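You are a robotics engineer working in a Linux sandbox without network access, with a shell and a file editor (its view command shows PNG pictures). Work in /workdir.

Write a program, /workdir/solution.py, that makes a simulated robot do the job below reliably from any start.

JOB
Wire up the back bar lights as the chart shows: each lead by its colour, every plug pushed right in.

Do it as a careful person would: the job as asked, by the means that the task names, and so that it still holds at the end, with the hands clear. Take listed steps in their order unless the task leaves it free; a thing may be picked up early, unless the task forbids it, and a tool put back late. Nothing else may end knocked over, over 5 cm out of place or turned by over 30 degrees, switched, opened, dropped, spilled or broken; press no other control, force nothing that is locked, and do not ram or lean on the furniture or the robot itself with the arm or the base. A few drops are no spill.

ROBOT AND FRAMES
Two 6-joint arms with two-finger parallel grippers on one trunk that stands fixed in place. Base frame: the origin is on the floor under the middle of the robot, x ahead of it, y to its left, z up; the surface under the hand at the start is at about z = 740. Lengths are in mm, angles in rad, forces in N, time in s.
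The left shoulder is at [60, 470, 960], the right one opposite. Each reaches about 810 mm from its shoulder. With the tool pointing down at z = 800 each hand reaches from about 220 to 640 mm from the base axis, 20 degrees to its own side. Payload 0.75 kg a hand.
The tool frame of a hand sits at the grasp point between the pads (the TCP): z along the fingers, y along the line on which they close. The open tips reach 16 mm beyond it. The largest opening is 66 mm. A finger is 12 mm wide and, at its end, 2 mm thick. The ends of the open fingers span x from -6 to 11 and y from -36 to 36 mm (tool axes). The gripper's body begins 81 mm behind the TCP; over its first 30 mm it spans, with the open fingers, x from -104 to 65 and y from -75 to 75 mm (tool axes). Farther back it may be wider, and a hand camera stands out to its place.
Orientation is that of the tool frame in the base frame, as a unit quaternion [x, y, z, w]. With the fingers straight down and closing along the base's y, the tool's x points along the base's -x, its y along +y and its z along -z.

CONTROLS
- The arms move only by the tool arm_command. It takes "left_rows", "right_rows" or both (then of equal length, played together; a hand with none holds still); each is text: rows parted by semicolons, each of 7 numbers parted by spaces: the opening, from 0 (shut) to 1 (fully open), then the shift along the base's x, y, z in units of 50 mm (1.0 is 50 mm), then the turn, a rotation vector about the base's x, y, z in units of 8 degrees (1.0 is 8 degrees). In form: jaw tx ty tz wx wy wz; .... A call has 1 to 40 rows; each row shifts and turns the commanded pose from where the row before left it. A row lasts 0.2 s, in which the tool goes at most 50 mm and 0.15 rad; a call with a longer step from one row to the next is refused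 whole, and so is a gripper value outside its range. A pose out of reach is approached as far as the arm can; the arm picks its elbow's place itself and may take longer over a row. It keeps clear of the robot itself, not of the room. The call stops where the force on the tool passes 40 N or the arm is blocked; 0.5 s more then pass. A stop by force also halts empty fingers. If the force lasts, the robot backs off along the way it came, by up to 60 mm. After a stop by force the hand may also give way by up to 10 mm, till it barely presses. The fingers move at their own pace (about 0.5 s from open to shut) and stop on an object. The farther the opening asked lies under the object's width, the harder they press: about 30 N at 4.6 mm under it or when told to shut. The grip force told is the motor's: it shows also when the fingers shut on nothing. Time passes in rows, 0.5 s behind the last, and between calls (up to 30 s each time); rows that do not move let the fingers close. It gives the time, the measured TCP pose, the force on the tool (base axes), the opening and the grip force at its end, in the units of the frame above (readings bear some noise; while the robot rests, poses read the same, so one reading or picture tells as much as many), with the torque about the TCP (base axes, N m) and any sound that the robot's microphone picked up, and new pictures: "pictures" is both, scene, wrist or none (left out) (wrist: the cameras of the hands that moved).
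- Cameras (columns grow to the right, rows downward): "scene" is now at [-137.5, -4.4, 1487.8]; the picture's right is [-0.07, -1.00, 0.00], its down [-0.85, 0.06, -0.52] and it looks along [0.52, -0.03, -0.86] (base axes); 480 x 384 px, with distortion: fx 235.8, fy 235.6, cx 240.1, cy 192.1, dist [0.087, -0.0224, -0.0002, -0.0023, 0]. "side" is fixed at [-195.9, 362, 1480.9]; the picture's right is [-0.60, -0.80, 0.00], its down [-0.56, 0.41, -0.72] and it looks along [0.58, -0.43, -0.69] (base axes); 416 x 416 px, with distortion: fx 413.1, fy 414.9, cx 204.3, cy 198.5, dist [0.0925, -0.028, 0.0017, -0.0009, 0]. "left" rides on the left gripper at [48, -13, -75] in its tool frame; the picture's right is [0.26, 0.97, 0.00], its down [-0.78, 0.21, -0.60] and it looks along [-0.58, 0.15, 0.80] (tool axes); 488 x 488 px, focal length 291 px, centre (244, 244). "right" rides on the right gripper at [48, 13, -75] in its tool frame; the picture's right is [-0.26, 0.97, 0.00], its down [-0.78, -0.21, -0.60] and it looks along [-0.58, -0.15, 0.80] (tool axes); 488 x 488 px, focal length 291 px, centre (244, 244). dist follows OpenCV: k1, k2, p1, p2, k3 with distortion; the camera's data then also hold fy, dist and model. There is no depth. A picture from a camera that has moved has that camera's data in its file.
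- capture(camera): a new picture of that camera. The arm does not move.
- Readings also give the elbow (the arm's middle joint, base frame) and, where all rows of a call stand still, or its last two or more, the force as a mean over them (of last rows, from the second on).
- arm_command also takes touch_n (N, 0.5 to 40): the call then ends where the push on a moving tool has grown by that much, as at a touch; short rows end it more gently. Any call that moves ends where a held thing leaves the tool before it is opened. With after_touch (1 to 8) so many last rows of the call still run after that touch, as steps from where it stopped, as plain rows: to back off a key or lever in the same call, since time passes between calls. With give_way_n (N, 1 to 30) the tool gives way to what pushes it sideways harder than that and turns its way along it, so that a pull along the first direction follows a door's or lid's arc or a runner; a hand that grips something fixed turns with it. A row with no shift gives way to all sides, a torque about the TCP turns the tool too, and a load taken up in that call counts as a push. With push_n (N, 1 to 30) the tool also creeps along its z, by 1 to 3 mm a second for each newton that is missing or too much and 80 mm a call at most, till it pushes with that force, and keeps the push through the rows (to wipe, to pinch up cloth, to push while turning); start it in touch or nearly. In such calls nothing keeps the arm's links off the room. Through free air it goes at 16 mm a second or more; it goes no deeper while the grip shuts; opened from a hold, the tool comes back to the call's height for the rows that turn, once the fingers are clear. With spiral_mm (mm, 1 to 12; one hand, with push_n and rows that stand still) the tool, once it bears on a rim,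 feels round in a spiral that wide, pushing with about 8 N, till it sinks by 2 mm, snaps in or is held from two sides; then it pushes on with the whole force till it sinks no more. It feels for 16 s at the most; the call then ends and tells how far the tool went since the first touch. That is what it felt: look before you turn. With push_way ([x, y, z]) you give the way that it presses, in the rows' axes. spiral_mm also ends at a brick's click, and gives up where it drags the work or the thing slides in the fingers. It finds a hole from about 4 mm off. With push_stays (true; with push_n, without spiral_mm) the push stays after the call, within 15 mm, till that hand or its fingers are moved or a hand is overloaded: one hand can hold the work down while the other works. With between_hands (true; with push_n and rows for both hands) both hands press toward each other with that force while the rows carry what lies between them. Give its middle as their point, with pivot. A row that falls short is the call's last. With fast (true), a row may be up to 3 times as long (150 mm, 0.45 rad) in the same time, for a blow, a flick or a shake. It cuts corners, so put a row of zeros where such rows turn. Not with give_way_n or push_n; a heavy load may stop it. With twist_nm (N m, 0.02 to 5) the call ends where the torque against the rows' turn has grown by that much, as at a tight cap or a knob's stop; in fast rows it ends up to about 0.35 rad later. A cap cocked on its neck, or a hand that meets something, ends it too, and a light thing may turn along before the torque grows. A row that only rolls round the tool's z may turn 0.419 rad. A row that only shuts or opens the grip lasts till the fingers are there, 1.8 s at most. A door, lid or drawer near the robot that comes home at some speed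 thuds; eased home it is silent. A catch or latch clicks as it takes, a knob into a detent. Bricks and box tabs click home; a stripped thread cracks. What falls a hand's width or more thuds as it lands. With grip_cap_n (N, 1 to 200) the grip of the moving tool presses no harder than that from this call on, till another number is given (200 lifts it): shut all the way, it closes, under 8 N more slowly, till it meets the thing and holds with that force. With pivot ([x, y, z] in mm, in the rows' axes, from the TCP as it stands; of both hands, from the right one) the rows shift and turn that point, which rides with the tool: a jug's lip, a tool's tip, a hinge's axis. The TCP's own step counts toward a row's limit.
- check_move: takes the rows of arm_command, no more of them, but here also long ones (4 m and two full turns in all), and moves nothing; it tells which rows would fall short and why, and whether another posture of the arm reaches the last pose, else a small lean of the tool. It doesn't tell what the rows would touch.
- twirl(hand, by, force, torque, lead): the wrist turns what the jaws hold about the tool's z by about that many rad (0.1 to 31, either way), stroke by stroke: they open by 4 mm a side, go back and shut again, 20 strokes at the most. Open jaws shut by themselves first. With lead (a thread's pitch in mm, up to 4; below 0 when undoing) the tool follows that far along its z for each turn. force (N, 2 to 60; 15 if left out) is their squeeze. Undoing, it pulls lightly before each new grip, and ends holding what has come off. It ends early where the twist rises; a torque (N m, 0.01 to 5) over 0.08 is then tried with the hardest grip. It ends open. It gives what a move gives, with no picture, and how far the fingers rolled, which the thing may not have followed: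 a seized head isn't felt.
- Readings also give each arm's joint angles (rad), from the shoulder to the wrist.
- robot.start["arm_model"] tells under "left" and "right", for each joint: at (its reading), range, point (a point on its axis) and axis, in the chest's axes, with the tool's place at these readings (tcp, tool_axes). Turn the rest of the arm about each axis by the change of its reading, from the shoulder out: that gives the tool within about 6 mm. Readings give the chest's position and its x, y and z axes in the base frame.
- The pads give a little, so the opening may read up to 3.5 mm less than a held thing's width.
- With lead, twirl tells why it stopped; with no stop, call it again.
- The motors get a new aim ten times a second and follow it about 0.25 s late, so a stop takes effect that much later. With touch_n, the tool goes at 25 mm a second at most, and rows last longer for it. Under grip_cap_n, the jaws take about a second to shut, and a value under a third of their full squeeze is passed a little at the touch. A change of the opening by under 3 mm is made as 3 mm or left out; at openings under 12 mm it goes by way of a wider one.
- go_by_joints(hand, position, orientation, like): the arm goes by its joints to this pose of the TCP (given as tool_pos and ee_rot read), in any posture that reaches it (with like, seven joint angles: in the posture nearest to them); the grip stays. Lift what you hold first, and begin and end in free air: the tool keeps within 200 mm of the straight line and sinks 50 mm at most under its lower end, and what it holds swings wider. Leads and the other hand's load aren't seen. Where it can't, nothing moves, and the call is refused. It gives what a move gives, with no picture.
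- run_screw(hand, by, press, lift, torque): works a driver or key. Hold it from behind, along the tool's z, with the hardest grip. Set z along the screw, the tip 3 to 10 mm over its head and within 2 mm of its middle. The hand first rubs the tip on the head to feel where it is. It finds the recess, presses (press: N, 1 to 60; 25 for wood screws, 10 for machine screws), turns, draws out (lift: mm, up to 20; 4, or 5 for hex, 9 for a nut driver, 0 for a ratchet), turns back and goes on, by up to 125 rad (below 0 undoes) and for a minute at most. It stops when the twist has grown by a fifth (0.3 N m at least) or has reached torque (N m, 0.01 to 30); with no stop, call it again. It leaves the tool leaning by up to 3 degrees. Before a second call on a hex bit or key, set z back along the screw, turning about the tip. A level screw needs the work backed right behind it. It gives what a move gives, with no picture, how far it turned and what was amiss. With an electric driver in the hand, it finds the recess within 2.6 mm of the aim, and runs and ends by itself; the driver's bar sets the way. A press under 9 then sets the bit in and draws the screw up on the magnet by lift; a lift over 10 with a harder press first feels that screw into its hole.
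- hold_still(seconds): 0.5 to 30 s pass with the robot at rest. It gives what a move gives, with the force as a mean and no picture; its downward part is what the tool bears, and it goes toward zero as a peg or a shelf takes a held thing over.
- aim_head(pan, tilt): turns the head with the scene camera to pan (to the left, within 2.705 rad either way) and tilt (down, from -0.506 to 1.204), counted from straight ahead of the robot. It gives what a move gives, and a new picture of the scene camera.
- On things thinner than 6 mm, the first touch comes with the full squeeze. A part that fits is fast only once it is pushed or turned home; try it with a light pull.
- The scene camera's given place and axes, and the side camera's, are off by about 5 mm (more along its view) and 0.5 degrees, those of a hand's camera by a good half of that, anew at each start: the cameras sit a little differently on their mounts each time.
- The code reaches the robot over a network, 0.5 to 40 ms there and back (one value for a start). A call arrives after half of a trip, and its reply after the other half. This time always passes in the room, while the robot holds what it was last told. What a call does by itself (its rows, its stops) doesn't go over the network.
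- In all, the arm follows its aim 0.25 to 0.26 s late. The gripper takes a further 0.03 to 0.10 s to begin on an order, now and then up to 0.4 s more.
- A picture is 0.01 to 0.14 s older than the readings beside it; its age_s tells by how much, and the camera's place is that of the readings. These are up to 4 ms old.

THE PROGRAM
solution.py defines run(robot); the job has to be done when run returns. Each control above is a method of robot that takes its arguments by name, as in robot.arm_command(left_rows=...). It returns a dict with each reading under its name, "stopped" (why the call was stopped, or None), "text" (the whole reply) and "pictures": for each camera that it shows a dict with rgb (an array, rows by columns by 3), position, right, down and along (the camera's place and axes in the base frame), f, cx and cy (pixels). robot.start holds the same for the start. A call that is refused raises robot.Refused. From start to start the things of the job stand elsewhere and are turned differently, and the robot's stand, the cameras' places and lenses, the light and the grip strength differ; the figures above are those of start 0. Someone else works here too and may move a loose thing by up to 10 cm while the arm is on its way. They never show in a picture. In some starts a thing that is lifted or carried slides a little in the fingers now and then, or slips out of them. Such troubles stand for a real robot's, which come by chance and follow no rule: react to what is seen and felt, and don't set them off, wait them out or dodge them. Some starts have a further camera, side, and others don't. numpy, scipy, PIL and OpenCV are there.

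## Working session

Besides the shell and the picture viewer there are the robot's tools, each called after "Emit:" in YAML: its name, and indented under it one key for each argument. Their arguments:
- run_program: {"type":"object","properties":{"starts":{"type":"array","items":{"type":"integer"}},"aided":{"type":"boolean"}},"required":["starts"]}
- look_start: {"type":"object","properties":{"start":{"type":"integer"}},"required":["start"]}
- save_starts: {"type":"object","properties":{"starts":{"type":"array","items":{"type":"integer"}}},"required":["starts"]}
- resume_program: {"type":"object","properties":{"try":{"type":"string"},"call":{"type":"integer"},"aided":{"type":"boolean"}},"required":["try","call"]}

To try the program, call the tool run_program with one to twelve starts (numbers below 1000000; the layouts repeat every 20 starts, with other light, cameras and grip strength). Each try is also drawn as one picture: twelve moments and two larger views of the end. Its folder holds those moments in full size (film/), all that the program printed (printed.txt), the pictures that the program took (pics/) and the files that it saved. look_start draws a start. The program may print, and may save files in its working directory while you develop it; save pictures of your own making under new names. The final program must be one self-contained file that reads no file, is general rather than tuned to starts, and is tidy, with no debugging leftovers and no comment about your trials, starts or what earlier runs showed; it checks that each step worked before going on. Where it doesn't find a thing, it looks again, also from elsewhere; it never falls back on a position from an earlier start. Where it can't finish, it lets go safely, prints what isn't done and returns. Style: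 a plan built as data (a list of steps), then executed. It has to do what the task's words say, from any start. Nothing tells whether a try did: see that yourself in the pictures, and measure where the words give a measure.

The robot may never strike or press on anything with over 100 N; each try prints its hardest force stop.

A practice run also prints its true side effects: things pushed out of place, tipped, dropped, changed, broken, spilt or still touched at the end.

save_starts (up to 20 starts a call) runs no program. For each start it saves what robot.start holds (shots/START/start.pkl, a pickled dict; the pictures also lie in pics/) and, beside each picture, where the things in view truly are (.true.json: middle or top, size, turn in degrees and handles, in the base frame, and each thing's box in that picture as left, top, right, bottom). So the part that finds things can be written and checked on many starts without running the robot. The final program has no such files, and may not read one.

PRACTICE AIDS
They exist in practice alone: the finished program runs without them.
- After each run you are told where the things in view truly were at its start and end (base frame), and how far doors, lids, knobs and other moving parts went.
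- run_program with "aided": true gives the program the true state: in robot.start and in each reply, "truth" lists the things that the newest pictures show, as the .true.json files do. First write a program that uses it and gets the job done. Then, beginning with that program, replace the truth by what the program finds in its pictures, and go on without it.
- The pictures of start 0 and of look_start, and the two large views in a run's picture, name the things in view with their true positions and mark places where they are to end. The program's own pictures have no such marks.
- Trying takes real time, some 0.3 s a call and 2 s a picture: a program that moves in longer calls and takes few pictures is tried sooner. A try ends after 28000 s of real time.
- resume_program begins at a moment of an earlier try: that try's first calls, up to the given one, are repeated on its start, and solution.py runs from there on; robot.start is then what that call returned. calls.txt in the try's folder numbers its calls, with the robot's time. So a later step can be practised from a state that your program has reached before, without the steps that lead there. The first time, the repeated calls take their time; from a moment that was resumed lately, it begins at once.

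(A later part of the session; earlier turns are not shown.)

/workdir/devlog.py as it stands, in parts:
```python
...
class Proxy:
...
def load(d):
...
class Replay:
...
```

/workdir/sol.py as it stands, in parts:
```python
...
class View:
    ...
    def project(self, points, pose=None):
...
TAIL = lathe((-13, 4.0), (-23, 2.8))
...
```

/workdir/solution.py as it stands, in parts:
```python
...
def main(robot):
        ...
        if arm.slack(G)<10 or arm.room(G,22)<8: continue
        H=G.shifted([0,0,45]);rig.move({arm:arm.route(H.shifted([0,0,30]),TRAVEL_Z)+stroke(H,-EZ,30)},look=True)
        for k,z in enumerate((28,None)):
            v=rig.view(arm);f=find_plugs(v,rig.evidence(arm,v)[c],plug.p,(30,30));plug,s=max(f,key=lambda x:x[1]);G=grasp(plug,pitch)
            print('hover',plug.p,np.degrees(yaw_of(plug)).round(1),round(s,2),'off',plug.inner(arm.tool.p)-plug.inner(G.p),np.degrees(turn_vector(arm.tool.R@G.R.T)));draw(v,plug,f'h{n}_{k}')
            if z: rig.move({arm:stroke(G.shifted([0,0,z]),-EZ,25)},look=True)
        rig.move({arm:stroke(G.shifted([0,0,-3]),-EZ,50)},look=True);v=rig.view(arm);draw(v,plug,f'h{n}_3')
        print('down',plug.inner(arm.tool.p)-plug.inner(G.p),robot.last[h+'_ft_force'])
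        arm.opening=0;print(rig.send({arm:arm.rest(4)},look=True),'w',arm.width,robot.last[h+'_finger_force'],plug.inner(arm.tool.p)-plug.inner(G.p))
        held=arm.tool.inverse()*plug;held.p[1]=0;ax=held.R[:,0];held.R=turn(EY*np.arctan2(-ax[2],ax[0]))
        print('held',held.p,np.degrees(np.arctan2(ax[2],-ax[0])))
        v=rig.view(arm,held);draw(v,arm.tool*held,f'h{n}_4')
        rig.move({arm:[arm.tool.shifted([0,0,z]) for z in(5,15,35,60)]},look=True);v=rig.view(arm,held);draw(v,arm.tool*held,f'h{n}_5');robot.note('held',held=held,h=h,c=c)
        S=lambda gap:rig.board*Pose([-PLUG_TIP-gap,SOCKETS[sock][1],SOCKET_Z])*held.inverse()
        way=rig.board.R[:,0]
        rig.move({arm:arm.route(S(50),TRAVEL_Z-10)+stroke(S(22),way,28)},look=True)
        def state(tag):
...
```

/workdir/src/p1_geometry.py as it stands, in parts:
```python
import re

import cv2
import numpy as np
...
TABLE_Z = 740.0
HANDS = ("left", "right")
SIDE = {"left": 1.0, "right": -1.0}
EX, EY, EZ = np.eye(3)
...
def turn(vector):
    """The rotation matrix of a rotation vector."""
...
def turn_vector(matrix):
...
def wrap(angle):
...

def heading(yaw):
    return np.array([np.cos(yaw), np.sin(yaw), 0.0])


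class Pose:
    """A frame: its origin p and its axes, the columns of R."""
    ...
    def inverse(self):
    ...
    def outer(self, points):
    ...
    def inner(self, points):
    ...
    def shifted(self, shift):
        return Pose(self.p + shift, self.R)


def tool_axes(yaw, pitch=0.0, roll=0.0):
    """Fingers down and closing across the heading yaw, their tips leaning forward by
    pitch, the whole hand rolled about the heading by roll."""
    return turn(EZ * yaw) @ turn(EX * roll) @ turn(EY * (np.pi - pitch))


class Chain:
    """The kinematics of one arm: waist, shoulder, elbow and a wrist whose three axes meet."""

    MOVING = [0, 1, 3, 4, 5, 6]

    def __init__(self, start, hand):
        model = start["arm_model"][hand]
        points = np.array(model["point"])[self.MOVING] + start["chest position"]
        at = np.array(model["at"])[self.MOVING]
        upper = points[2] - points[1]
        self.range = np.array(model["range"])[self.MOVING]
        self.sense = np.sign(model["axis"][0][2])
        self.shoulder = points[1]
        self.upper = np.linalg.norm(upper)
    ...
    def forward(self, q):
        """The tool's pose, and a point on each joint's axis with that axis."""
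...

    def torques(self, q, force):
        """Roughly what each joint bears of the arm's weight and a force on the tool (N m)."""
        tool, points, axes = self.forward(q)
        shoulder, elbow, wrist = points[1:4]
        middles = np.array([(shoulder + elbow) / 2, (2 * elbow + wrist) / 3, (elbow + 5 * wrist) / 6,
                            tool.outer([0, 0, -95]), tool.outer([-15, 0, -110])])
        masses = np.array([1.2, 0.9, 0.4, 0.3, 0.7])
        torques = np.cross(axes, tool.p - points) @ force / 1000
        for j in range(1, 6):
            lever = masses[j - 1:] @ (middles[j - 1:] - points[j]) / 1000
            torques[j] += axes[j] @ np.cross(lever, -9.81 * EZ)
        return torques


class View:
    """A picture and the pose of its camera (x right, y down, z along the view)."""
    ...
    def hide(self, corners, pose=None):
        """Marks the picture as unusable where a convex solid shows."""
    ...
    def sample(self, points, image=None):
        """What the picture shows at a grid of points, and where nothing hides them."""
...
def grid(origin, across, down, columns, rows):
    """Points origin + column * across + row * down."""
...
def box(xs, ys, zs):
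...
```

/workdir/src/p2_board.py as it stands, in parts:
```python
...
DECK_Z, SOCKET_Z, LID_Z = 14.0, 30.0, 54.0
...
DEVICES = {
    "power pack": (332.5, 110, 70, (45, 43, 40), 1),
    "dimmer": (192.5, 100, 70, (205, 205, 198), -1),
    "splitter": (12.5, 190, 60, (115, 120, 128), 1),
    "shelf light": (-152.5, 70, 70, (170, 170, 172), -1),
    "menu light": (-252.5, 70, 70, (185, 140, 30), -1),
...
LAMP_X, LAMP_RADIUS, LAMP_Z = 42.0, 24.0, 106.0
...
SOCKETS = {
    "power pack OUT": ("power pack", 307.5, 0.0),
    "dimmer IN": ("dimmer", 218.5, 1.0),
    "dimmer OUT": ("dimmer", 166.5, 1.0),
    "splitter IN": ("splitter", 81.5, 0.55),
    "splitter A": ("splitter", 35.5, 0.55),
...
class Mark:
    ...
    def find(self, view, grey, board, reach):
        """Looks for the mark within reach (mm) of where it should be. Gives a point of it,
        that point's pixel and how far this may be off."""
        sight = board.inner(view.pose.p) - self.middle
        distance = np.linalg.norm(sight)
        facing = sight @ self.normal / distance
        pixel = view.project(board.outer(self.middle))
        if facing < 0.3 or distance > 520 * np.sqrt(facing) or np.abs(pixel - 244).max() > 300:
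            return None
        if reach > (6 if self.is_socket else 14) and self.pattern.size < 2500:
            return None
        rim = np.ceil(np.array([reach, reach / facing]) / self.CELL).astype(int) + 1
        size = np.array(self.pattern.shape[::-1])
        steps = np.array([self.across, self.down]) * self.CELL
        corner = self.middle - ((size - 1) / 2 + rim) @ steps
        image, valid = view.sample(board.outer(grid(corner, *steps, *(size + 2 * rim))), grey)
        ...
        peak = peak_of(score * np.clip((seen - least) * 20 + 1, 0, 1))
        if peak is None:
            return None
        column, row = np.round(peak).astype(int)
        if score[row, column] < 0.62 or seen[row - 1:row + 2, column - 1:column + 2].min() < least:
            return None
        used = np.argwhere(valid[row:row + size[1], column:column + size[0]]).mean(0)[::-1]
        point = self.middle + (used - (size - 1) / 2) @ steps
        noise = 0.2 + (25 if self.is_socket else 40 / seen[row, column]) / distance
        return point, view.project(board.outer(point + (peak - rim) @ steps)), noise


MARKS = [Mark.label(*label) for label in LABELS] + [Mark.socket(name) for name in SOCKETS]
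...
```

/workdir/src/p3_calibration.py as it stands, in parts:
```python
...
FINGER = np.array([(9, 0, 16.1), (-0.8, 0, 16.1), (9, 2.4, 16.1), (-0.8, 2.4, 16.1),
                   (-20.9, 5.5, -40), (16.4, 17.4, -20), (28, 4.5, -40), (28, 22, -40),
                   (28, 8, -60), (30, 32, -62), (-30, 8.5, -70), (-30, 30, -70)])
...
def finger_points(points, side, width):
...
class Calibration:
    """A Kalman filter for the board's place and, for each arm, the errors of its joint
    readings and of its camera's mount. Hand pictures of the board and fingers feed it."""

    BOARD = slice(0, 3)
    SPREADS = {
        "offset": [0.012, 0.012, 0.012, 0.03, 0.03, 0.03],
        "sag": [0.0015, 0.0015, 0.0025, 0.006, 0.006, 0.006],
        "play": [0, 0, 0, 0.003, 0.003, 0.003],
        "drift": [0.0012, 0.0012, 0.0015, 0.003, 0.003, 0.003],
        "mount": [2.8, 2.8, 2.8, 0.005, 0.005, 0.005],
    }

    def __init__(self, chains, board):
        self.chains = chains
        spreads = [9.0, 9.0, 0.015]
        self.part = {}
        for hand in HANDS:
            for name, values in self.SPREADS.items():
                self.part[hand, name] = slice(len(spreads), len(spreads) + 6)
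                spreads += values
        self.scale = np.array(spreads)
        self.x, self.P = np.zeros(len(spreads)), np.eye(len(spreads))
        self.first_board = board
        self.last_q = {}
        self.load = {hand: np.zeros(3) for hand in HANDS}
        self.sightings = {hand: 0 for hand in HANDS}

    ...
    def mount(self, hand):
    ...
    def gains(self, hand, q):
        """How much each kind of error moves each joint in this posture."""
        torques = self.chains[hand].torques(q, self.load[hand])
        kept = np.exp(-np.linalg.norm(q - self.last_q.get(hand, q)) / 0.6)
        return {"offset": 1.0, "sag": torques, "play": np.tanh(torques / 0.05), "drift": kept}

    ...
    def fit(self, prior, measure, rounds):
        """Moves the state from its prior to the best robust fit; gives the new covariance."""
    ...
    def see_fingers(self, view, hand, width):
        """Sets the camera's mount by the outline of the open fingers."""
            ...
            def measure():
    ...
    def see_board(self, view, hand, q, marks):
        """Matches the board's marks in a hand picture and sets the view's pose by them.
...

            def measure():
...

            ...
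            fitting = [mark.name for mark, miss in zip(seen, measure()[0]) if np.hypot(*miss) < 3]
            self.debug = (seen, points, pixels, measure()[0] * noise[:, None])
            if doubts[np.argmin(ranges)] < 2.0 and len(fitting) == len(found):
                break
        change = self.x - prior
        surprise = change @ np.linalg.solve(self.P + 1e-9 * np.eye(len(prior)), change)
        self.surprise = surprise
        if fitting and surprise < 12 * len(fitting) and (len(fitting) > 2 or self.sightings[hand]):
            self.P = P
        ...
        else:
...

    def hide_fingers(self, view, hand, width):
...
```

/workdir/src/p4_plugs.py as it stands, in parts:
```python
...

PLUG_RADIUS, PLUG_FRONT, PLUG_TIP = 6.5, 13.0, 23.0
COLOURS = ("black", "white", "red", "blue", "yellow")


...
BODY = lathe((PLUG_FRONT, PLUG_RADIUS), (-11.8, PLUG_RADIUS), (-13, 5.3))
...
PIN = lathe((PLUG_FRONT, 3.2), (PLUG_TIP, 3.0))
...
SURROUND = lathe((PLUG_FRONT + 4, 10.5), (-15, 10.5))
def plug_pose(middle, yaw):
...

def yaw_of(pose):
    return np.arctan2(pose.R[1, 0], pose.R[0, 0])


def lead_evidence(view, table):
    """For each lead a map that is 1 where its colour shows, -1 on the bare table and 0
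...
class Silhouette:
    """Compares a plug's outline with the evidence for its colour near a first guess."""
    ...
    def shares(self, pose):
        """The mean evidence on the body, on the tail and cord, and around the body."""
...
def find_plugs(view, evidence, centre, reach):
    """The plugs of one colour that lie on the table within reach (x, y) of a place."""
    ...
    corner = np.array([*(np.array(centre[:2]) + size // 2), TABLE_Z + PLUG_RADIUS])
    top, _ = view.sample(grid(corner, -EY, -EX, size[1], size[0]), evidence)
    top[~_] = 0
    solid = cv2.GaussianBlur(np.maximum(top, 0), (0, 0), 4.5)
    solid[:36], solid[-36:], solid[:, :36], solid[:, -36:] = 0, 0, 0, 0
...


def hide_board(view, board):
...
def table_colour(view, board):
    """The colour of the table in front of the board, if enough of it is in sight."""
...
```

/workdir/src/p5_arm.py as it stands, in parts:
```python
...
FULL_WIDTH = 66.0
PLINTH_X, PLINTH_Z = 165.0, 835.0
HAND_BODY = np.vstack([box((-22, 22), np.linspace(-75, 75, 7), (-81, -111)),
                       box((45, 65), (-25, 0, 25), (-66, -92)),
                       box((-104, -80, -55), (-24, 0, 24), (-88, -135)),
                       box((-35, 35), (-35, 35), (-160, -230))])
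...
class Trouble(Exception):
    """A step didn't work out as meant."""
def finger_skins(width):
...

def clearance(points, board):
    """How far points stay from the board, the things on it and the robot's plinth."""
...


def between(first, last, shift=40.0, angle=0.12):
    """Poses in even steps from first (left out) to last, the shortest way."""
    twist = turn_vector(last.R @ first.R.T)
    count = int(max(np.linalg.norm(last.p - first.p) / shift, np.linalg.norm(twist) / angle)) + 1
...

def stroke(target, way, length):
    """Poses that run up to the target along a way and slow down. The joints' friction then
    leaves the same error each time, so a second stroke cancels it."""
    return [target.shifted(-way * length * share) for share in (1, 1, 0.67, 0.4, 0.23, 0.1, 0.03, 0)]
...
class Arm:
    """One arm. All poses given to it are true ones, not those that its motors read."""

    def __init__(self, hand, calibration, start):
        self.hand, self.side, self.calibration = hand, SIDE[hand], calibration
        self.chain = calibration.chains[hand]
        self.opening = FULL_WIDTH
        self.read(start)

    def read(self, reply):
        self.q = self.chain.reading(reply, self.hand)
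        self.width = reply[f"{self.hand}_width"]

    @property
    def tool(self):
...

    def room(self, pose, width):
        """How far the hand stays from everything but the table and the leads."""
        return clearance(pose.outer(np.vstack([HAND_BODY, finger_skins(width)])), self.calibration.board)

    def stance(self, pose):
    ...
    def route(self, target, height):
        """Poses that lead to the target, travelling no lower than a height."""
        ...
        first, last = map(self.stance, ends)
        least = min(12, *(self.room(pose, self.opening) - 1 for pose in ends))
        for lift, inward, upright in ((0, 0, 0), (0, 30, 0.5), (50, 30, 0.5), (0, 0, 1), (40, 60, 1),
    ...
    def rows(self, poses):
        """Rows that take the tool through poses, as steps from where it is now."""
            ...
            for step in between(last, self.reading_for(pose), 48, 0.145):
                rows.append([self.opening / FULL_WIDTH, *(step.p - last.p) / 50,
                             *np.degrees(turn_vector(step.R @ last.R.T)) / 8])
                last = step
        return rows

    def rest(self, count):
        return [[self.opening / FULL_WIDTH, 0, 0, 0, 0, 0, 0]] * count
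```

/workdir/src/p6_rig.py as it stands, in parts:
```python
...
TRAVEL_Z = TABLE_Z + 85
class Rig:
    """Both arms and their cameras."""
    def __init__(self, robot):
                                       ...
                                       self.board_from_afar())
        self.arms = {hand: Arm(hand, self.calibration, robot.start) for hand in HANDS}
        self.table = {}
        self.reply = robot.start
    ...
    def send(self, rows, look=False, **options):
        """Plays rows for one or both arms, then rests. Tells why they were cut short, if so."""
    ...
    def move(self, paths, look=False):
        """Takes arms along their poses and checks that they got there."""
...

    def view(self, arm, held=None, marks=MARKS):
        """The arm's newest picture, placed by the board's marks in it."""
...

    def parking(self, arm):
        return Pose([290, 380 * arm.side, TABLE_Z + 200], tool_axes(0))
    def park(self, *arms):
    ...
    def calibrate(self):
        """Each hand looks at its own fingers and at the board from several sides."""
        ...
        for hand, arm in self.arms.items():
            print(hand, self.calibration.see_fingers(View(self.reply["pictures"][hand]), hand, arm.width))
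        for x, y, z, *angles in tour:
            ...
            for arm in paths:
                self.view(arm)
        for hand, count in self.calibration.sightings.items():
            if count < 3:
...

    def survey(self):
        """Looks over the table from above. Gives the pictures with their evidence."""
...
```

```bash
cd /workdir && python3 - <<'EOF'
s=open('src/p3_calibration.py').read()
s=s.replace('"sag": [0.0015, 0.0015','"sag": [0, 0.0015').replace("        self.load = {hand: np.zeros(3) for hand in HANDS}\n","")
s=s.replace("torques = self.chains[hand].torques(q, self.load[hand])","torques = self.chains[hand].weight_torques(q)")
s=s.replace("            self.debug = (seen, points, pixels, measure()[0] * noise[:, None])\n","").replace("        self.surprise = surprise\n","")
open('src/p3_calibration.py','w').write(s)
s=open('src/p1_geometry.py').read()
s=s.replace('''    def torques(self, q, force):
        """Roughly what each joint bears of the arm's weight and a force on the tool (N m)."""''','''    def give(self, q, force):
        """The shift and turn by which a command must lead the tool to press with a force."""
        tool, points, axes = self.forward(q)
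        jacobian = np.hstack([np.cross(axes, tool.p - points), axes]).T
        return jacobian @ (force @ jacobian[:3] / 1000 / self.STIFFNESS)

    def weight_torques(self, q):
        """Roughly what each joint bears of the arm's own weight (N m)."""''').replace("        torques = np.cross(axes, tool.p - points) @ force / 1000\n","        torques = np.zeros(6)\n").replace("torques[j] += axes[j] @ np.cross(lever","torques[j] = axes[j] @ np.cross(lever")
s=s.replace("    MOVING = [0, 1, 3, 4, 5, 6]\n","    MOVING = [0, 1, 3, 4, 5, 6]\n    STIFFNESS = np.array([85.0, 240.0, 230.0, 38.0, 150.0, 30.0])  # N m per rad\n")
s=s.replace("import re\n\nimport cv2","from itertools import product\n\nimport cv2")
s=s.replace('''def heading(yaw):''','''def distance(a, b):
    return np.linalg.norm(np.subtract(a, b), axis=-1)


def heading(yaw):''')
s=s.replace('''        return Pose(self.p + shift, self.R)
''','''        return Pose(self.p + shift, self.R)

    def twist_to(self, other):
        return turn_vector(other.R @ self.R.T)

    def is_near(self, other, shift, angle):
        return distance(self.p, other.p) < shift and np.linalg.norm(self.twist_to(other)) < angle
''')
open('src/p1_geometry.py','w').write(s)
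s=open('src/p2_board.py').read()
s=s.replace("        distance = np.linalg.norm(sight)\n        facing = sight @ self.normal / distance","        far = np.linalg.norm(sight)\n        facing = sight @ self.normal / far").replace("or distance > 520","or far > 520").replace("column]) / distance","column]) / far")
open('src/p2_board.py','w').write(s)

s=open('src/p4_plugs.py').read()
s=s.replace('PLUG_RADIUS, PLUG_FRONT, PLUG_TIP = 6.5, 13.0, 23.0\nCOLOURS = ("black", "white", "red", "blue", "yellow")\n','''PLUG_RADIUS, PLUG_FRONT, PLUG_TIP, CORD_RADIUS = 6.5, 13.0, 23.0, 2.5

# colour: the length of the cord between its plugs
CORDS = {"black": 228, "white": 228, "red": 428, "blue": 465, "yellow": 348}
''')
s=s.replace('''def yaw_of(pose):''','''def seat(board, socket, gap=0.0):
    """The pose of a plug that lacks gap mm of being right in a socket."""
    return board * Pose([-PLUG_FRONT - gap, SOCKETS[socket][1], SOCKET_Z])


def yaw_of(pose):''')
s=s.replace("    top, _ = view.sample(grid(corner, -EY, -EX, size[1], size[0]), evidence)\n    top[~_] = 0\n","    top, seen = view.sample(grid(corner, -EY, -EX, size[1], size[0]), evidence)\n    top[~seen] = 0\n")
s=s.rstrip()+'''


class Scene:
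    """What the hand cameras show of one lead, and of the others that may be in its way."""

    def __init__(self, colour):
        self.colour, self.looks, self.plugs = colour, [], []

    def add(self, view, evidence, centre, reach):
        """Takes in a picture. Gives the loose plugs that it shows within reach of a place."""
        own = evidence[self.colour]
        others = np.max([value for colour, value in evidence.items() if colour != self.colour], 0)
        self.looks.append((view, own, cv2.dilate(others, np.ones((3, 3)))))
        return sorted(find_plugs(view, own, centre, reach), key=lambda found: -found[1])

    def note(self, found):
        """Keeps the best match for each place."""
        kept = []
        for plug, score in sorted(self.plugs + found, key=lambda match: -match[1]):
            if score > 0.3 and all(distance(plug.p, other.p) > 22 for other, _ in kept):
                kept.append((plug, score))
        self.plugs = kept

    def forget(self, plug):
        self.plugs = [match for match in self.plugs if distance(match[0].p, plug.p) > 15]

    def own(self, points):
        """The evidence for the lead at a grid of points, mostly from the nearest pictures."""
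        total, weights = 0.0, 1e-3
        for view, own, _ in self.looks:
            value, seen = view.sample(points, own)
            weight = seen * (300 / distance(points, view.pose.p)) ** 4
            total, weights = total + weight * value, weights + weight
        return total / weights

    def crowded(self, points):
        """Where another lead may be, at a grid of points: no picture shows them to be empty."""
        least = np.full(points.shape[:2], np.inf)
        for view, _, others in self.looks:
            value, seen = view.sample(points, others)
            seen &= distance(points, view.pose.p) < 450
            least[seen] = np.minimum(least, value)[seen]
        return (least > 0.1) & (least < np.inf)

    def follow_cord(self, plug, length):
        """Poses every 4 mm along the cord behind a plug, heading toward it, with their
        distance from it. Stretches that don't show are left out."""
        place = plug_pose(plug.outer([-22, 0, CORD_RADIUS + 1 - PLUG_RADIUS]), yaw_of(plug))
        points, yaw = [place.p], yaw_of(plug) + np.pi
        bends = np.linspace(-0.28, 0.28, 15)
        while len(points) * 4 < length - 14:
            yaws = yaw + np.outer(bends, [1, 1.6, 2.0, 2.2])
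            arcs = points[-1] + 4 * np.cumsum(np.dstack([np.cos(yaws), np.sin(yaws), 0 * yaws]), 1)
            fits = cv2.GaussianBlur(self.own(arcs).mean(1), (1, 5), 1).ravel() - bends ** 2
            if fits.max() < -0.4:
                break
            points.append(arcs[fits.argmax(), 0])
            yaw = yaws[fits.argmax(), 0]
        shows = self.own(np.array([points]))[0] > 0.3
        return [(plug_pose(points[k] - EZ, np.arctan2(*(points[k - 2] - points[k + 2])[1::-1])), 22 + 4 * k)
                for k in range(2, len(points) - 2) if shows[k - 1:k + 2].all()]


'''
open('src/p4_plugs.py','w').write(s)

s=open('src/p5_arm.py').read()
a=s.index("def clearance(");b=s.index("def between(")
s=s[:a]+'''def obstacles():
    """Boxes around the things of the board, in its frame."""
    blocks = [((-5, -415, -50), (75, 415, DECK_Z))]
    for name, (y, width, depth, _, _) in DEVICES.items():
        blocks.append(((0, y - width / 2, 0), (depth, y + width / 2, LID_Z)))
        if name.endswith("light"):
            blocks.append(((LAMP_X - LAMP_RADIUS, y - LAMP_RADIUS, 0),
                           (LAMP_X + LAMP_RADIUS, y + LAMP_RADIUS, LAMP_Z)))
        if name == "dimmer":
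            blocks.append(((10, y - 20, 0), (55, y + 20, LID_Z + 24)))
    return blocks


class Surroundings:
    """What the hands keep clear of: the board, the plugs in it and the robot's plinth."""

    def __init__(self, calibration):
        self.calibration, self.blocks, self.plugged = calibration, obstacles(), {}

    def clearance(self, points):
        local = self.calibration.board.inner(points)
        plugs = [((-42, SOCKETS[name][1] - 7, SOCKET_Z - 7), (0, SOCKETS[name][1] + 7, SOCKET_Z + 7))
                 for name in self.plugged]
        low, high = np.array(self.blocks + plugs).transpose(1, 0, 2)[:, :, None]
        outside = np.maximum(np.maximum(low - local, local - high), 0)
        plinth = np.hypot(np.maximum(points[:, 0] - PLINTH_X, 0), np.maximum(points[:, 2] - PLINTH_Z, 0))
        return min(np.linalg.norm(outside, axis=-1).min(), plinth.min() - 4)


'''+s[b:]
s=s.replace('''    def __init__(self, hand, calibration, start):
        self.hand, self.side, self.calibration = hand, SIDE[hand], calibration
        self.chain = calibration.chains[hand]
        self.opening = FULL_WIDTH
''','''    def __init__(self, hand, surroundings, start):
        self.hand, self.side, self.surroundings = hand, SIDE[hand], surroundings
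        self.calibration = surroundings.calibration
        self.chain = self.calibration.chains[hand]
        self.opening = FULL_WIDTH
        self.held = None  # the pose in the tool frame of the plug that it carries
''')
s=s.replace('''        self.width = reply[f"{self.hand}_width"]
''','''        self.width = reply[f"{self.hand}_width"]
        self.force = np.array(reply.get(f"{self.hand}_mean force", reply[f"{self.hand}_ft_force"]))
''')
s=s.replace('''    def room(self, pose, width):
        """How far the hand stays from everything but the table and the leads."""
        return clearance(pose.outer(np.vstack([HAND_BODY, finger_skins(width)])), self.calibration.board)
''','''    def room(self, pose, width=None):
        """How far the hand stays from everything but the table and the loose leads."""
        parts = [HAND_BODY, finger_skins(width or self.width)]
        if self.held is not None and width is None:
            parts.append(self.held.outer([[PLUG_TIP, 0, 0]]))
        return self.surroundings.clearance(pose.outer(np.vstack(parts)))
''')
s=s.replace("self.room(pose, self.opening)","self.room(pose)")
s=s.replace("twist = turn_vector(last.R @ first.R.T)","twist = first.twist_to(last)")
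s=s.replace('''                rows.append([self.opening / FULL_WIDTH, *(step.p - last.p) / 50,
                             *np.degrees(turn_vector(step.R @ last.R.T)) / 8])
''','''                rows.append(self.row(step.p - last.p, last.twist_to(step)))
''')
s=s.replace('''    def rest(self, count):
        return [[self.opening / FULL_WIDTH, 0, 0, 0, 0, 0, 0]] * count''','''    def row(self, shift, twist):
        return [self.opening / FULL_WIDTH, *shift / 50, *np.degrees(twist) / 8]

    def rest(self, count):
        return [self.row(np.zeros(3), np.zeros(3))] * count''')
s=s.replace('''def stroke(target, way, length):
    """Poses that run up to the target along a way and slow down. The joints' friction then
    leaves the same error each time, so a second stroke cancels it."""''','''def stroke(target, way, length):
    """Poses that run up to the target along a way and slow down. The joints' friction then
    leaves the same error each time, so that a second stroke cancels it."""''')
open('src/p5_arm.py','w').write(s)

s=open('src/p6_rig.py').read()
s=s.replace('''        self.arms = {hand: Arm(hand, self.calibration, robot.start) for hand in HANDS}
''','''        self.surroundings = Surroundings(self.calibration)
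        self.arms = {hand: Arm(hand, self.surroundings, robot.start) for hand in HANDS}
''')
a=s.index("    def view(self");b=s.index("    def parking(")
s=s[:a]+'''    def view(self, arm):
        """The arm's newest picture, placed by the board's marks in it."""
        pictures = self.reply.get("pictures") or {}
        if arm.hand not in pictures:
            pictures = self.robot.capture(camera=arm.hand)["pictures"]
        view = View(pictures[arm.hand])
        self.calibration.hide_fingers(view, arm.hand, arm.width)
        unhidden = view.clear.copy()
        if arm.held is not None:
            for part in (BODY, PIN):
                view.hide(arm.held.outer(part), self.calibration.mount(arm.hand))
        view.marks = self.calibration.see_board(view, arm.hand, arm.q, MARKS)
        view.clear = unhidden
        for other in self.others(arm):
            view.hide(other.tool.outer(np.vstack([HAND_BODY, finger_skins(other.width)])))
        return view

    def evidence(self, arm, view):
        """The maps of the leads' colours in a picture."""
        colour = table_colour(view, self.board)
        if colour is not None:
            self.table[arm.hand] = colour
        return lead_evidence(view, self.table[arm.hand])

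    def table_view(self, arm):
        """The arm's newest picture without the board and the plugs in it, and its evidence."""
        view = self.view(arm)
        hide_board(view, self.board)
        for socket in self.surroundings.plugged:
            view.hide(seat(self.board, socket).outer(SURROUND))
        return view, self.evidence(arm, view)

    def others(self, arm):
        return [other for other in self.arms.values() if other is not arm]

'''+s[b:]
s=s.replace("            print(hand, self.calibration.see_fingers(View(self.reply[\"pictures\"][hand]), hand, arm.width))","            self.calibration.see_fingers(View(self.reply[\"pictures\"][hand]), hand, arm.width)")
s=s.replace("                self.view(arm)\n        for hand, count","                self.table_view(arm)\n        for hand, count")
a=s.index("    def survey(")
s=s[:a]+'''    def survey(self, colour, yaw=0.0):
        """Looks over the table from above for the loose plugs of a lead."""
        scene, front = Scene(colour), self.board.p[0]
        near, far = (255, -0.05), (front - 150, 0.17)
        for arm in self.arms.values():
            arm.opening = FULL_WIDTH
        for (x, pitch), middle in ((near, 115), (near, -115), (far, -115), (far, 115)):
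            self.move({arm: arm.route(Pose([x, middle + 235 * arm.side, TABLE_Z + 245],
                                           tool_axes(yaw * arm.side, pitch)), TRAVEL_Z)
                       for arm in self.arms.values()}, look=True)
            for arm in self.arms.values():
                view, evidence = self.table_view(arm)
                scene.note(scene.add(view, evidence, [(PLINTH_X + front) / 2, view.pose.p[1]],
                                     [(front - PLINTH_X) / 2, 260]))
        return scene


'''
open('src/p6_rig.py','w').write(s)
EOF
cat > src/p7_grips.py <<'EOF'
# ---------------------------------------------------------------- choosing a grip

PAD_X = 3.5
PITCHES = (10, 15, 20, 25, 30, 35)


def gripping(spot, axes, opening):
    """The tool's pose with its fingertips on the table, either side of a spot of a lead,
    and how far they reach past the lead's middle."""
    tips = np.vstack([finger_points(FINGER[:4], side, opening) for side in (1, -1)]) - [PAD_X, 0, 0]
    depth = (spot[2] - TABLE_Z + (tips @ axes[2]).min()) / axes[2, 2]
    return Pose(spot - axes @ [PAD_X, 0, depth], axes), FINGER[0, 2] - depth


def plain_grip(plug, pitch):
    return gripping(plug.outer([-3, 0, 0]), tool_axes(yaw_of(plug), np.radians(pitch)), 22)[0]


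def rolled(plug, roll):
    return plug * Pose(np.zeros(3), turn(EX * np.radians(roll)))


def ways_in(rig, socket):
    """For each arm and pitch of its fingers that can plug in here: the cost and the roll."""
    lying = plug_pose([0, 0, TABLE_Z + PLUG_RADIUS], 0)
    ways = {}
    for arm, pitch, roll in product(rig.arms.values(), PITCHES, (0, 8, -8, 16, -16, 24, -24, 32, -32)):
        poses = [rolled(seat(rig.board, socket, gap), roll) * lying.inverse() * plain_grip(lying, pitch)
                 for gap in (-2, 30, 90)]
        slack = min(map(arm.slack, poses))
        cost = abs(roll) / 20 + abs(pitch - 20) / 20 + max(40 - slack, 0) / 12
        if slack > 10 and cost < ways.get((arm, pitch), [np.inf])[0] and arm.room(poses[0], 22) > 2:
            ways[arm, pitch] = cost, roll
    return ways


class Spot:
    """A place by which to take a lead: on a plug, or behind it on the cord."""

    def __init__(self, scene, plug, pose, behind):
        self.plug, self.pose, self.behind = plug, pose, behind
        self.on_plug = behind < PLUG_FRONT
        self.radius = PLUG_RADIUS if self.on_plug else CORD_RADIUS
        self.opening = 2 * self.radius + 9
        lanes = np.r_[-1, 1][:, None] * (self.radius + np.arange(1, 10, 2))
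        footprints = np.array([box(np.arange(-8, 9, 2), lanes.ravel(), [z - self.radius]) for z in (2.5, 7, 12)])
        self.clutter = scene.crowded(pose.outer(footprints)).any(0).mean()
        beneath = box(np.arange(-22, 23, 2), (-8, 8), [-4])[None]
        self.tidy = self.on_plug and self.clutter < 0.04 and scene.crowded(plug.outer(beneath)).sum() < 2
        self.cost = 12 * np.sqrt(self.clutter) + (abs(behind - 3) / 5 if self.on_plug else 4 + behind / 40)


def spots_of(scene, plug, score):
    cord = scene.follow_cord(plug, 150)
    spots = [Spot(scene, plug, pose, behind) for pose, behind in cord[::2]]
    if score > 0.55:
        spots += [Spot(scene, plug, plug * Pose([-behind, 0, 0]), behind) for behind in (3, 7, -1, 10, -5, -9)]
    return sorted(spots, key=lambda spot: spot.cost)


class Grip:
    """An arm's way to take a spot. One that is fit takes the plug straight to its socket;
    any other lays it down in a better place first."""

    def __init__(self, arm, spot, pitch, roll, turned, ways):
        self.arm, self.spot, self.pitch, self.roll = arm, spot, pitch, roll
        yaw = yaw_of(spot.pose) + turned
        axes = tool_axes(yaw, np.radians(pitch), np.radians(roll))
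        self.tool, _ = gripping(spot.pose.p, axes, spot.opening)
        self.down = tool_axes(yaw, 0, np.radians(roll))[:, 2]
        self.axes_in_hand = tool_axes(turned, np.radians(pitch)).T
        self.fit = (spot.tidy and not turned and abs(roll) <= 10 and -2 < spot.behind < 8
                    and (arm, pitch) in ways)
        self.cost = spot.cost + (roll / 16) ** 2 + (ways[arm, pitch][0] if self.fit else 6 + abs(pitch) / 30)
        bite = gripping(spot.pose.p, axes, 2 * spot.radius)[1]
        self.cost += max(2.5 - bite, 0) * (1 if bite > 0.5 else 10)

    def strain(self):
        """What it costs beyond that to be short of reach or room; None where it can't be done."""
        slack = min(self.arm.slack(self.tool.shifted(-self.down * height)) for height in (0, 80))
        room = self.arm.room(self.tool, self.spot.opening) if slack > 6 else 0
        return max(25 - slack, 0) / 8 + max(10 - room, 0) / 2 if room > 2.5 else None

    def held(self, tool):
        """Where the plug is in the hand, once it has shut with the tool at this pose."""
        miss = tool.p - self.tool.p
        miss[2] = np.clip(miss[2], -2.0 * abs(np.sin(np.radians(self.roll))), 1.2)
        spot = Pose(self.tool.p + miss, tool.R).inner(self.spot.pose.p) * [1, 0, 1]
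        tilt = turn(EY * (tool.R[:, 1] @ tool.twist_to(self.tool)))
        return Pose(spot, tilt @ self.axes_in_hand) * Pose([min(self.spot.behind, 45), 0, 0])


def best_grip(arms, spots, ways, bias):
    """The cheapest grip that can be done, if any. bias(grip) adds to a grip's cost."""
    grips = []
    for arm, spot, roll in product(arms, spots, (0, 10, -10, 20, -20, 28, -28)):
        angles = [(pitch, 0) for pitch in (-20, 0, 20)] + [(pitch, np.pi) for pitch in (0, 20)]
        if spot.tidy and abs(roll) <= 10:
            angles += [(pitch, 0) for pitch in PITCHES if pitch != 20]
        grips += [Grip(arm, spot, pitch, roll, turned, ways) for pitch, turned in angles]
    best, least = None, np.inf
    for cost, grip in sorted(((grip.cost + bias(grip), grip) for grip in grips), key=lambda pair: pair[0]):
        if cost >= least:
            break
        strain = grip.strain()
        if strain is not None and cost + strain < least:
            best, least = grip, cost + strain
    return best


def resting_place(arm, scene, ways, board, start, far_end, tether, goal):
    """Where the arm can lay the plug that it holds, away from start and from other leads,
    for a fit grip. Its cord comes from far_end and reaches as far as tether."""
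    corner, cell = np.array([board.p[0] + 30, 560, TABLE_Z]), 3.0
    cells = grid(corner, -EY * cell, -EX * cell, 374, int((corner[0] - PLINTH_X - 10) / cell))
    crowded = np.any([scene.crowded(cells + EZ * z) for z in (2.5, 8, 16, 25)], 0)
    free = cell * cv2.distanceTransform(np.uint8(~crowded), cv2.DIST_L2, 3)
    places = cells[::4, ::4].reshape(-1, 3) + EZ * (PLUG_RADIUS + 1)
    outward = np.arctan2(*(places - far_end).T[1::-1])
    yaws = np.radians(np.arange(0, 360, 20))
    costs = []
    for yaw in yaws:
        cost = (np.abs(wrap(yaw - outward)) + 0.5 * abs(wrap(yaw - yaw_of(start)))
                + distance(places, start.p) / 150 + distance(places, goal) / 400
                + np.maximum(60 - distance(places, start.p), 0) / 10)
        for along in (-np.linalg.norm(arm.held.p) - 5, -5, 15):
            points = places + along * heading(yaw)
            row, column = np.clip(np.round((corner - points) / cell).astype(int).T[:2], 0,
                                  np.array(free.shape)[:, None] - 1)
            cost += np.maximum(28 - free[row, column], 0) / 6
            cost += np.maximum(np.maximum(board.inner(points)[:, 0] + 95, 250 - points[:, 0]), 0) / 12
        cost[distance(places - PLUG_TIP * heading(yaw), far_end) > tether] = np.inf
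        costs.append(cost)
    for index in np.argsort(costs, axis=None)[:6000]:
        turned, place = np.unravel_index(index, (len(yaws), len(places)))
        plug = plug_pose(places[place], yaws[turned])
        tool = plug * arm.held.inverse()
        if (np.isfinite(costs[turned][place]) and min(arm.slack(tool.shifted(EZ * z)) for z in (0, 80)) > 12
                and any(taker.slack(plain_grip(plug, pitch)) > 35 for taker, pitch in ways)
                and arm.room(tool) > 12):
            return plug
    return None


EOF
cat > src/p8_job.py <<'EOF'
# ---------------------------------------------------------------- the job

# What the wiring chart shows: each lead's colour and the sockets that it joins.
CHART = {
    "black": ("power pack OUT", "dimmer IN"),
    "white": ("dimmer OUT", "splitter IN"),
    "red": ("splitter A", "menu light"),
    "blue": ("splitter B", "till light"),
    "yellow": ("splitter C", "shelf light"),
}
IN_HAND = np.array([[3, 0, 0, 0, 0, 0], [0, 0, 0.8, 0, 0, 0], [0, 0, 0, 0, 0.04, 0]])
IN_SOCKET = np.array([[4, 0, 0, 0, 0, 0], [0, 0.7, 0, 0, 0, 0]])


class Connection:
    """The work of getting one plug of a lead into one socket."""

    def __init__(self, rig, colour, socket):
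        self.rig, self.colour, self.socket = rig, colour, socket
        self.plugged = rig.surroundings.plugged
        self.anchor = next((name for name, plug in self.plugged.items() if plug == colour), None)
        self.ways = ways_in(rig, socket)
        self.scene = None
        self.tried = []

    def carry_out(self):
        for attempt in range(9):
            try:
                if self.attempt(attempt):
                    return
            except Trouble as trouble:
                self.trouble = trouble
                self.let_go()
        raise Trouble(f"the {self.colour} lead isn't in the {self.socket} socket")

    def attempt(self, number):
        if self.scene is None:
            self.scene = self.rig.survey(self.colour)
        grip = self.close_in(self.choose())
        firm = self.take(grip)
        if not (firm and grip.fit):
            self.lay_down(grip.arm)
            return False
        self.line_up(grip.arm, self.ways[grip.arm, grip.pitch][1])
        self.push(grip.arm)
        return True

    def bias(self, grip):
        goal = seat(self.rig.board, self.socket).p
        return (distance(grip.spot.plug.p, goal) / 60
                + sum(1.5 for tool in self.tried if tool.is_near(grip.tool, 8, 0.25)))

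    def choose(self):
        """The best grip on one of the loose plugs."""
        matches = self.scene.plugs[:2 - bool(self.anchor)]
        sure = [match for match in matches if match[1] > 0.65] or matches
        spots = [spot for match in sure for spot in spots_of(self.scene, *match)]
        grip = best_grip(self.rig.arms.values(), spots, self.ways, self.bias)
        if grip is None:
            self.scene = None
            raise Trouble(f"no {self.colour} plug is to be had")
        return grip

    def close_in(self, grip):
        """Brings the hand over the grip, looking and choosing afresh until it is lined up."""
        rig, arm = self.rig, grip.arm
        rig.park(*rig.others(arm))
        for height in (55, 28, 28, 28, 28):
            arm.opening = grip.spot.opening
            hover = grip.tool.shifted(-grip.down * height)
            lined_up = arm.tool.is_near(hover, 45, 0.15)
            travel = [] if lined_up else arm.route(hover.shifted(-grip.down * 25), TRAVEL_Z)
            rig.move({arm: travel + stroke(hover, grip.down, 25)}, look=True)
            plug = grip.spot.plug
            found = self.scene.add(*rig.table_view(arm), plug.p, (30, 30))
            found = [match for match in found if match[1] > 0.5 and distance(match[0].p, plug.p) < 25]
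            if found:
                self.scene.forget(plug)
                self.scene.note(found[:1])
            elif grip.spot.on_plug:
                self.scene = None
                raise Trouble(f"the {self.colour} plug isn't where it was")
            last = grip.tool
            grip = best_grip([arm], spots_of(self.scene, *(found[0] if found else (plug, 0))), self.ways,
                             lambda new: self.bias(new) + 0.7 * (not new.tool.is_near(last, 5, 0.12)))
            if grip is None:
                self.scene = None
                raise Trouble(f"the {self.colour} lead can't be gripped")
            if height < 30 and arm.tool.is_near(grip.tool.shifted(-grip.down * height), 4, 0.07):
                return grip
        return grip

    def take(self, grip):
        """Shuts the fingers on the lead and lifts it. Tells whether all felt as it should."""
        rig, arm = self.rig, grip.arm
        self.tried.append(grip.tool)
        self.seen, self.scene, self.start = self.scene, None, grip.spot.plug
        arm.opening = grip.spot.opening
        rig.move({arm: stroke(grip.tool.shifted(grip.down * 1.5), grip.down, 45)})
        on_table = arm.tool.p[2] - grip.tool.p[2] < 2.8
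        arm.opening = 0
        rig.send({arm: arm.rest(4)})
        arm.held = grip.held(arm.tool)
        rig.move({arm: [arm.tool.shifted(-grip.down * height) for height in (4, 12, 25, 40)]})
        if arm.width < 1.2:
            raise Trouble(f"the fingers missed the {self.colour} lead")
        return on_table and 10.4 < arm.width < 13

    def lay_down(self, arm):
        """Lays the plug in a clear place from which it can be taken to its socket."""
        rig, board = self.rig, self.rig.board
        far_end, tether = self.start.outer([-200, 0, 0]), np.inf
        others = [plug for plug, score in self.seen.plugs if score > 0.65 and distance(plug.p, self.start.p) > 30]
        if self.anchor:
            far_end, tether = seat(board, self.anchor).outer([-35, 0, 0]), CORDS[self.colour] - 45
        elif others:
            far_end = others[0].p
        place = resting_place(arm, self.seen, self.ways, board, self.start, far_end, tether,
                              seat(board, self.socket).p)
        tool = (place or self.start) * arm.held.inverse()
        tool.p[2] += max(TABLE_Z + 1 - tool.outer(finger_skins(arm.width))[:, 2].min(), 0)
        rig.move({arm: arm.route(tool.shifted(EZ * 40), TRAVEL_Z) + stroke(tool.shifted(EZ * 14), -EZ, 26)})
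        rig.move({arm: stroke(tool, -EZ, 30)})
        self.release(arm, EZ)

    def release(self, arm, way):
        arm.opening, arm.held = arm.width + 12, None
        self.rig.send({arm: arm.rest(3)})
        self.rig.move({arm: [arm.tool.shifted(way * height) for height in (6, 18, 40, 65)]})

    def let_go(self):
        """Puts down whatever is held, after something went wrong."""
        for arm in self.rig.arms.values():
            if arm.held is not None and arm.width > 1.2:
                try:
                    self.lay_down(arm)
                except Trouble:
                    pass
            if arm.held is not None:
                arm.opening, arm.held = 24, None
                self.rig.send({arm: arm.rest(3)})

    def at(self, arm, gap):
        """The tool's pose that puts the pin's tip gap mm before the socket."""
        return rolled(seat(self.rig.board, self.socket, gap + PLUG_TIP - PLUG_FRONT), self.roll) * arm.held.inverse()

    def line_up(self, arm, roll):
        """Carries the plug to just before its socket, and checks that it hasn't slid."""
        rig, way = self.rig, self.rig.board.R[:, 0]
        self.roll = roll
        rig.move({arm: arm.route(self.at(arm, 75), TRAVEL_Z - 10) + stroke(self.at(arm, 55), way, 20)}, look=True)
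        view = rig.view(arm)
        self.check_hold(arm, view)
        rig.move({arm: stroke(self.at(arm, 14), way, 35)}, look=True)
        sightings = 0
        for _ in range(5):
            sightings += bool(rig.view(arm).marks)
            if sightings and arm.tool.is_near(self.at(arm, 4), 1.2, 0.015):
                return
            rig.move({arm: stroke(self.at(arm, 4), way, 22)}, look=True)
        if not sightings:
            raise Trouble(f"the {self.socket} socket isn't in sight")

    def check_hold(self, arm, view):
        if not 10.4 < arm.width < 13:
            raise Trouble(f"the {self.colour} plug slid in the fingers")

    def push(self, arm):
        """Pushes the plug straight in, step by step, till it snaps home."""
        rig, way = self.rig, self.rig.board.R[:, 0]
        first, idle, sent = arm.tool, arm.force, np.zeros(6)
        steps_left, snapped = 28, False
        while steps_left > 0:
            tool, target = arm.tool, self.at(arm, 0)
            miss = (target * arm.held).p - (tool * arm.held).p
            depth = -miss @ way
            step = np.r_[1.2 * way + np.clip(0.7 * (miss + depth * way), -1.5, 1.5), 0.6 * tool.twist_to(target)]
            if depth > -1:
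                step += arm.chain.give(arm.q, 2.0 * way)
            sent += step
            steps_left -= 1
            stopped = rig.send({arm: [arm.row(step[:3], step[3:])]})
            if not snapped and "snap" in str(rig.reply.get("heard")):
                snapped, steps_left = True, 1
            if stopped or (idle - arm.force) @ way > 27 or np.linalg.norm(arm.force) > 35 or depth > 17:
                break
        if not stopped:
            lead = sent - np.r_[arm.tool.p - first.p - 3 * way, first.twist_to(arm.tool)]
            rig.send({arm: [arm.row(-lead[:3] / 3, -lead[3:] / 3)] * 3})
        if not snapped:
            rig.move({arm: between(arm.tool, self.at(arm, 35), 6)})
            raise Trouble(f"the {self.colour} plug didn't snap into the {self.socket} socket")
        self.release(arm, -arm.tool.R[:, 2])
        self.plugged[self.socket] = self.colour


def socket_gaps(rig, sockets):
    """Looks along the sockets. Tells for each how many mm its plug lacks of being right in,
    or None if there is none."""
    colours = {socket: colour for colour, ends in CHART.items() for socket in ends}
    gaps = {}
    for arm in rig.arms.values():
        own = [name for name in sockets if (seat(rig.board, name).p[1] > 0) == (arm.side > 0)]
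        own.sort(key=lambda name: -arm.side * SOCKETS[name][1])
        while own:
            rig.park(*rig.others(arm))
            poses = [rig.board * Pose([-30, SOCKETS[own[0]][1] + back * arm.side, 125],
                                      tool_axes(-arm.side * np.pi / 2, 0.35)) for back in range(-10, 140, 20)]
            arm.opening = FULL_WIDTH
            pose = next((pose for pose in poses if arm.slack(pose) > 15), poses[-1])
            rig.move({arm: arm.route(pose, TABLE_Z + 140)}, look=True)
            view = rig.view(arm)
            evidence = rig.evidence(arm, view)
            while own and (not gaps.get(own[0], 0) is None):
                home = seat(rig.board, own[0])
                silhouette = Silhouette(view, evidence[colours[own[0]]], home, 12)
                plug = silhouette.fit(home, IN_SOCKET, 1.0)
                gaps[own.pop(0)] = (-home.inner(plug.p)[0], silhouette.shares(plug))
                if own and distance(seat(rig.board, own[0]).p, view.pose.p) > 270:
                    break
    return gaps


def run(robot):
    rig = Rig(robot)
    rig.calibrate()
    for colour, sockets in CHART.items():
        for socket in sockets:
            try:
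                Connection(rig, colour, socket).carry_out()
            except Trouble as trouble:
                print(trouble)
    print(socket_gaps(rig, list(SOCKETS)))
    rig.park(*rig.arms.values())
EOF
./build.sh; python3 -c "import sol"; cat build.sh
```

```text
#!/bin/bash
cd /workdir; cat src/p[0-9]*.py > sol.py
```

```bash
cd /workdir && cat > hooks.py <<'EOF'


# ================= development hooks
import sys, time, traceback
sys.path.insert(0,'/workdir')
from devlog import Proxy, extra
np.set_printoptions(precision=1,suppress=True,linewidth=190)
_R=[None];SAVE=[True]
def say(*a): print('%3d'%len(_R[0].log),*a)
def P(p): return '(%.0f,%.0f,%.0f°)'%(p.p[0],p.p[1],np.degrees(yaw_of(p)))
def G(g): return '%s behind %d pitch %d roll %d %s clutter %.2f cost %.1f plug %s'%(g.arm.hand,g.spot.behind,g.pitch,g.roll,'FIT' if g.fit else 'relay',g.spot.clutter,g.cost,P(g.spot.plug))
def draw(view,poses,name,crop=None):
    if not SAVE[0]: return
    im=cv2.resize(np.uint8(np.clip(255*(view.rgb[:,:,::-1]/255)**.75,0,255)),None,fx=2,fy=2,interpolation=cv2.INTER_CUBIC)
    for pose,c in zip(poses,((0,255,0),(255,0,255),(255,255,0))*9):
        for part in (BODY,TAIL,PIN): cv2.polylines(im,[cv2.convexHull(np.int32(np.clip((view.project(pose.outer(part))*2+.5),-999,2000)*16))],True,c,1,cv2.LINE_AA,4)
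    im=im[::-1,::-1]
    cv2.imwrite('%03d_%s.jpg'%(len(_R[0].log),name),im if crop is None else im[crop])
def mosaic(scene,name,marks=()):
    if not SAVE[0]: return
    pts=grid([590,560,TABLE_Z+2.5],-EY,-EX,1080,440);tot=0;W=1e-6
    for v,_,_ in scene.looks:
        clear=v.clear;im,seen=v.sample(pts);w=(seen+1e-5*(np.abs(v.project(pts)-244).max(-1)<243))*(300/distance(pts,v.pose.p))**10;tot=tot+im*w[...,None];W=W+w
    im=np.uint8(np.clip(255*((tot/W[...,None])[...,::-1]/255)**.8,0,255)).copy();px=lambda p:(int(560-p[1]),int(590-p[0]))
    for p,s in scene.plugs:
        cv2.circle(im,px(p.outer([30,0,0])),3,(0,255,0),1);cv2.putText(im,'%.2f'%s,px(p.p+[14,0,0]),0,.4,(0,255,0))
    for p in marks: cv2.arrowedLine(im,px(p.outer([-10,0,0])),px(p.outer([10,0,0])),(255,0,255),1,tipLength=.3)
    cv2.imwrite('%03d_%s.jpg'%(len(_R[0].log),name),im)
def wrapm(cls,name,after=None,before=None):
    f=getattr(cls,name)
    def g(self,*a,**k):
        if before: before(self,*a,**k)
        t=time.process_time()
        try: r=f(self,*a,**k)
        except Trouble as e:
            if not getattr(e,'said',0): say('TROUBLE in',name,':',e);e.said=1
            raise
        if after: after(self,r,time.process_time()-t,*a,**k)
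        return r
    setattr(cls,name,g)
wrapm(Rig,'calibrate',lambda s,r,t:say('board',s.board.p,s.calibration.sightings))
wrapm(Rig,'survey',lambda s,r,t,*a,**k:(say('survey %.0fs'%t,[P(p)+'%.2f'%c for p,c in r.plugs]),mosaic(r,'survey')))
wrapm(Rig,'send',lambda s,r,t,*a,**k:r and say('STOP',r[:150]))
wrapm(Connection,'carry_out',None,lambda s:say('=====',s.colour,s.socket,{(a.hand[0],p):(round(c,1),r) for (a,p),(c,r) in sorted(s.ways.items(),key=lambda x:x[1])[:3]}))
wrapm(Connection,'attempt')
wrapm(Connection,'choose',lambda s,r,t:say('choose %.0fs'%t,G(r)))
def _ci(s,r,t,*a):
    say('close_in %.0fs'%t,G(r),[round(c,2) for p,c in s.scene.plugs if distance(p.p,r.spot.plug.p)<1]);draw(s.scene.looks[-1][0],[r.spot.plug],'hover')
wrapm(Connection,'close_in',_ci)
wrapm(Connection,'take',lambda s,r,t,g:say('take',r,'w',g.arm.width,'N',_R[0].last[g.arm.hand+'_finger_force'],'held',g.arm.held.p))
_held=Grip.held
def held(s,tool):
    say('   shut at',(tool.p-s.tool.p)@s.spot.pose.R,s.arm.force);return _held(s,tool)
Grip.held=held
_rp=resting_place
def resting_place(arm,scene,*a):
    t=time.process_time();r=_rp(arm,scene,*a);say('rest at %.0fs'%(time.process_time()-t),r and P(r));mosaic(scene,'rest',[r] if r else []);return r
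def _ch(s,arm,view):
    E=s.rig.evidence(arm,view)[s.colour];g=arm.tool*arm.held;S=Silhouette(view,E,g,8);p=S.fit(g,IN_HAND,1.0)
    say('hold',g.inner(p.p),'pitch %.1f'%np.degrees(turn_vector(g.R.T@p.R))[1],np.round(S.shares(p),2)*100,'w',arm.width,len(view.marks));draw(view,[g,p],'hold',np.s_[300:740,280:700]);_R[0].note('hold',colour=s.colour,held=arm.held.__dict__,hand=arm.hand)
wrapm(Connection,'check_hold',None,_ch)
wrapm(Connection,'line_up')
def _pb(s,arm): s._n=len(_R[0].log);s._tr=[];_cur[0]=(s,arm);say('push from',s.at(arm,0).inverse().inner([0,0,0])*0+(arm.tool.p-s.at(arm,0).p),np.degrees(arm.tool.twist_to(s.at(arm,0))),'roll',s.roll)
_cur=[None]
def _tr(s,r,t,*a,**k):
    if _cur[0] and _cur[0][1].held is not None and _cur[0][0].__dict__.get('_tr') is not None:
        c,arm=_cur[0];c._tr.append('%.1f/%.0f%s'%((arm.tool.p-c.at(arm,0).p)[0],-arm.force[0],'*' if s.reply.get('heard') else ''))
wrapm(Rig,'send',_tr)
_push=Connection.push
def push(s,arm):
    _pb(s,arm)
    try: _push(s,arm)
    finally: say('   ',' '.join(s._tr));_cur[0]=None
Connection.push=push
wrapm(Connection,'push')
_sg=socket_gaps
def socket_gaps(rig,sockets):
    r=_sg(rig,sockets);say('gaps',{k:v and (round(v[0],1),np.round(np.array(v[1])*100)) if isinstance(v,tuple) else v for k,v in r.items()});return r
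_run=run
def run(robot):
    sys.stdout=open('out.txt','w',buffering=1);_R[0]=Proxy(robot);t=time.time()
    try: _run(_R[0])
    except Exception: traceback.print_exc(file=sys.stdout)
    say('END real %.0f cpu %.0f'%(time.time()-t,time.process_time()))
EOF
cat > mkdev.sh <<'EOF'
#!/bin/bash
cd /workdir; ./build.sh; cat sol.py hooks.py > solution.py; python3 -c "import solution"
EOF
chmod +x mkdev.sh; ./mkdev.sh
cat > t_off.py <<'EOF'
import sys,os; sys.path.insert(0,'/workdir')
import solution as S
from devlog import *
os.makedirs('/workdir/v/off',exist_ok=True);d=os.path.abspath(sys.argv[1]);os.chdir('/workdir/v/off')
R=Replay(d);S._R[0]=R
try: S._run(R)
except End: print('end of replay')
EOF
python3 t_off.py runs/009_start13
```

```text
 10 board [446.    3.7 740. ] {'left': 8, 'right': 9}
 10 ===== black power pack OUT {('l', 20): (np.float64(0.6), 8), ('l', 15): (0.7, 8), ('l', 10): (0.9, 8)}
 14 survey 1s ['(388,340,96°)0.76', '(414,68,-83°)0.75', '(178,127,96°)0.45']
 14 choose 0s left behind 3 pitch 20 roll 0 FIT clutter 0.00 cost 0.6 plug (388,340,96°)
DIVERGED at 15 arm_command arm_command
end of replay
```

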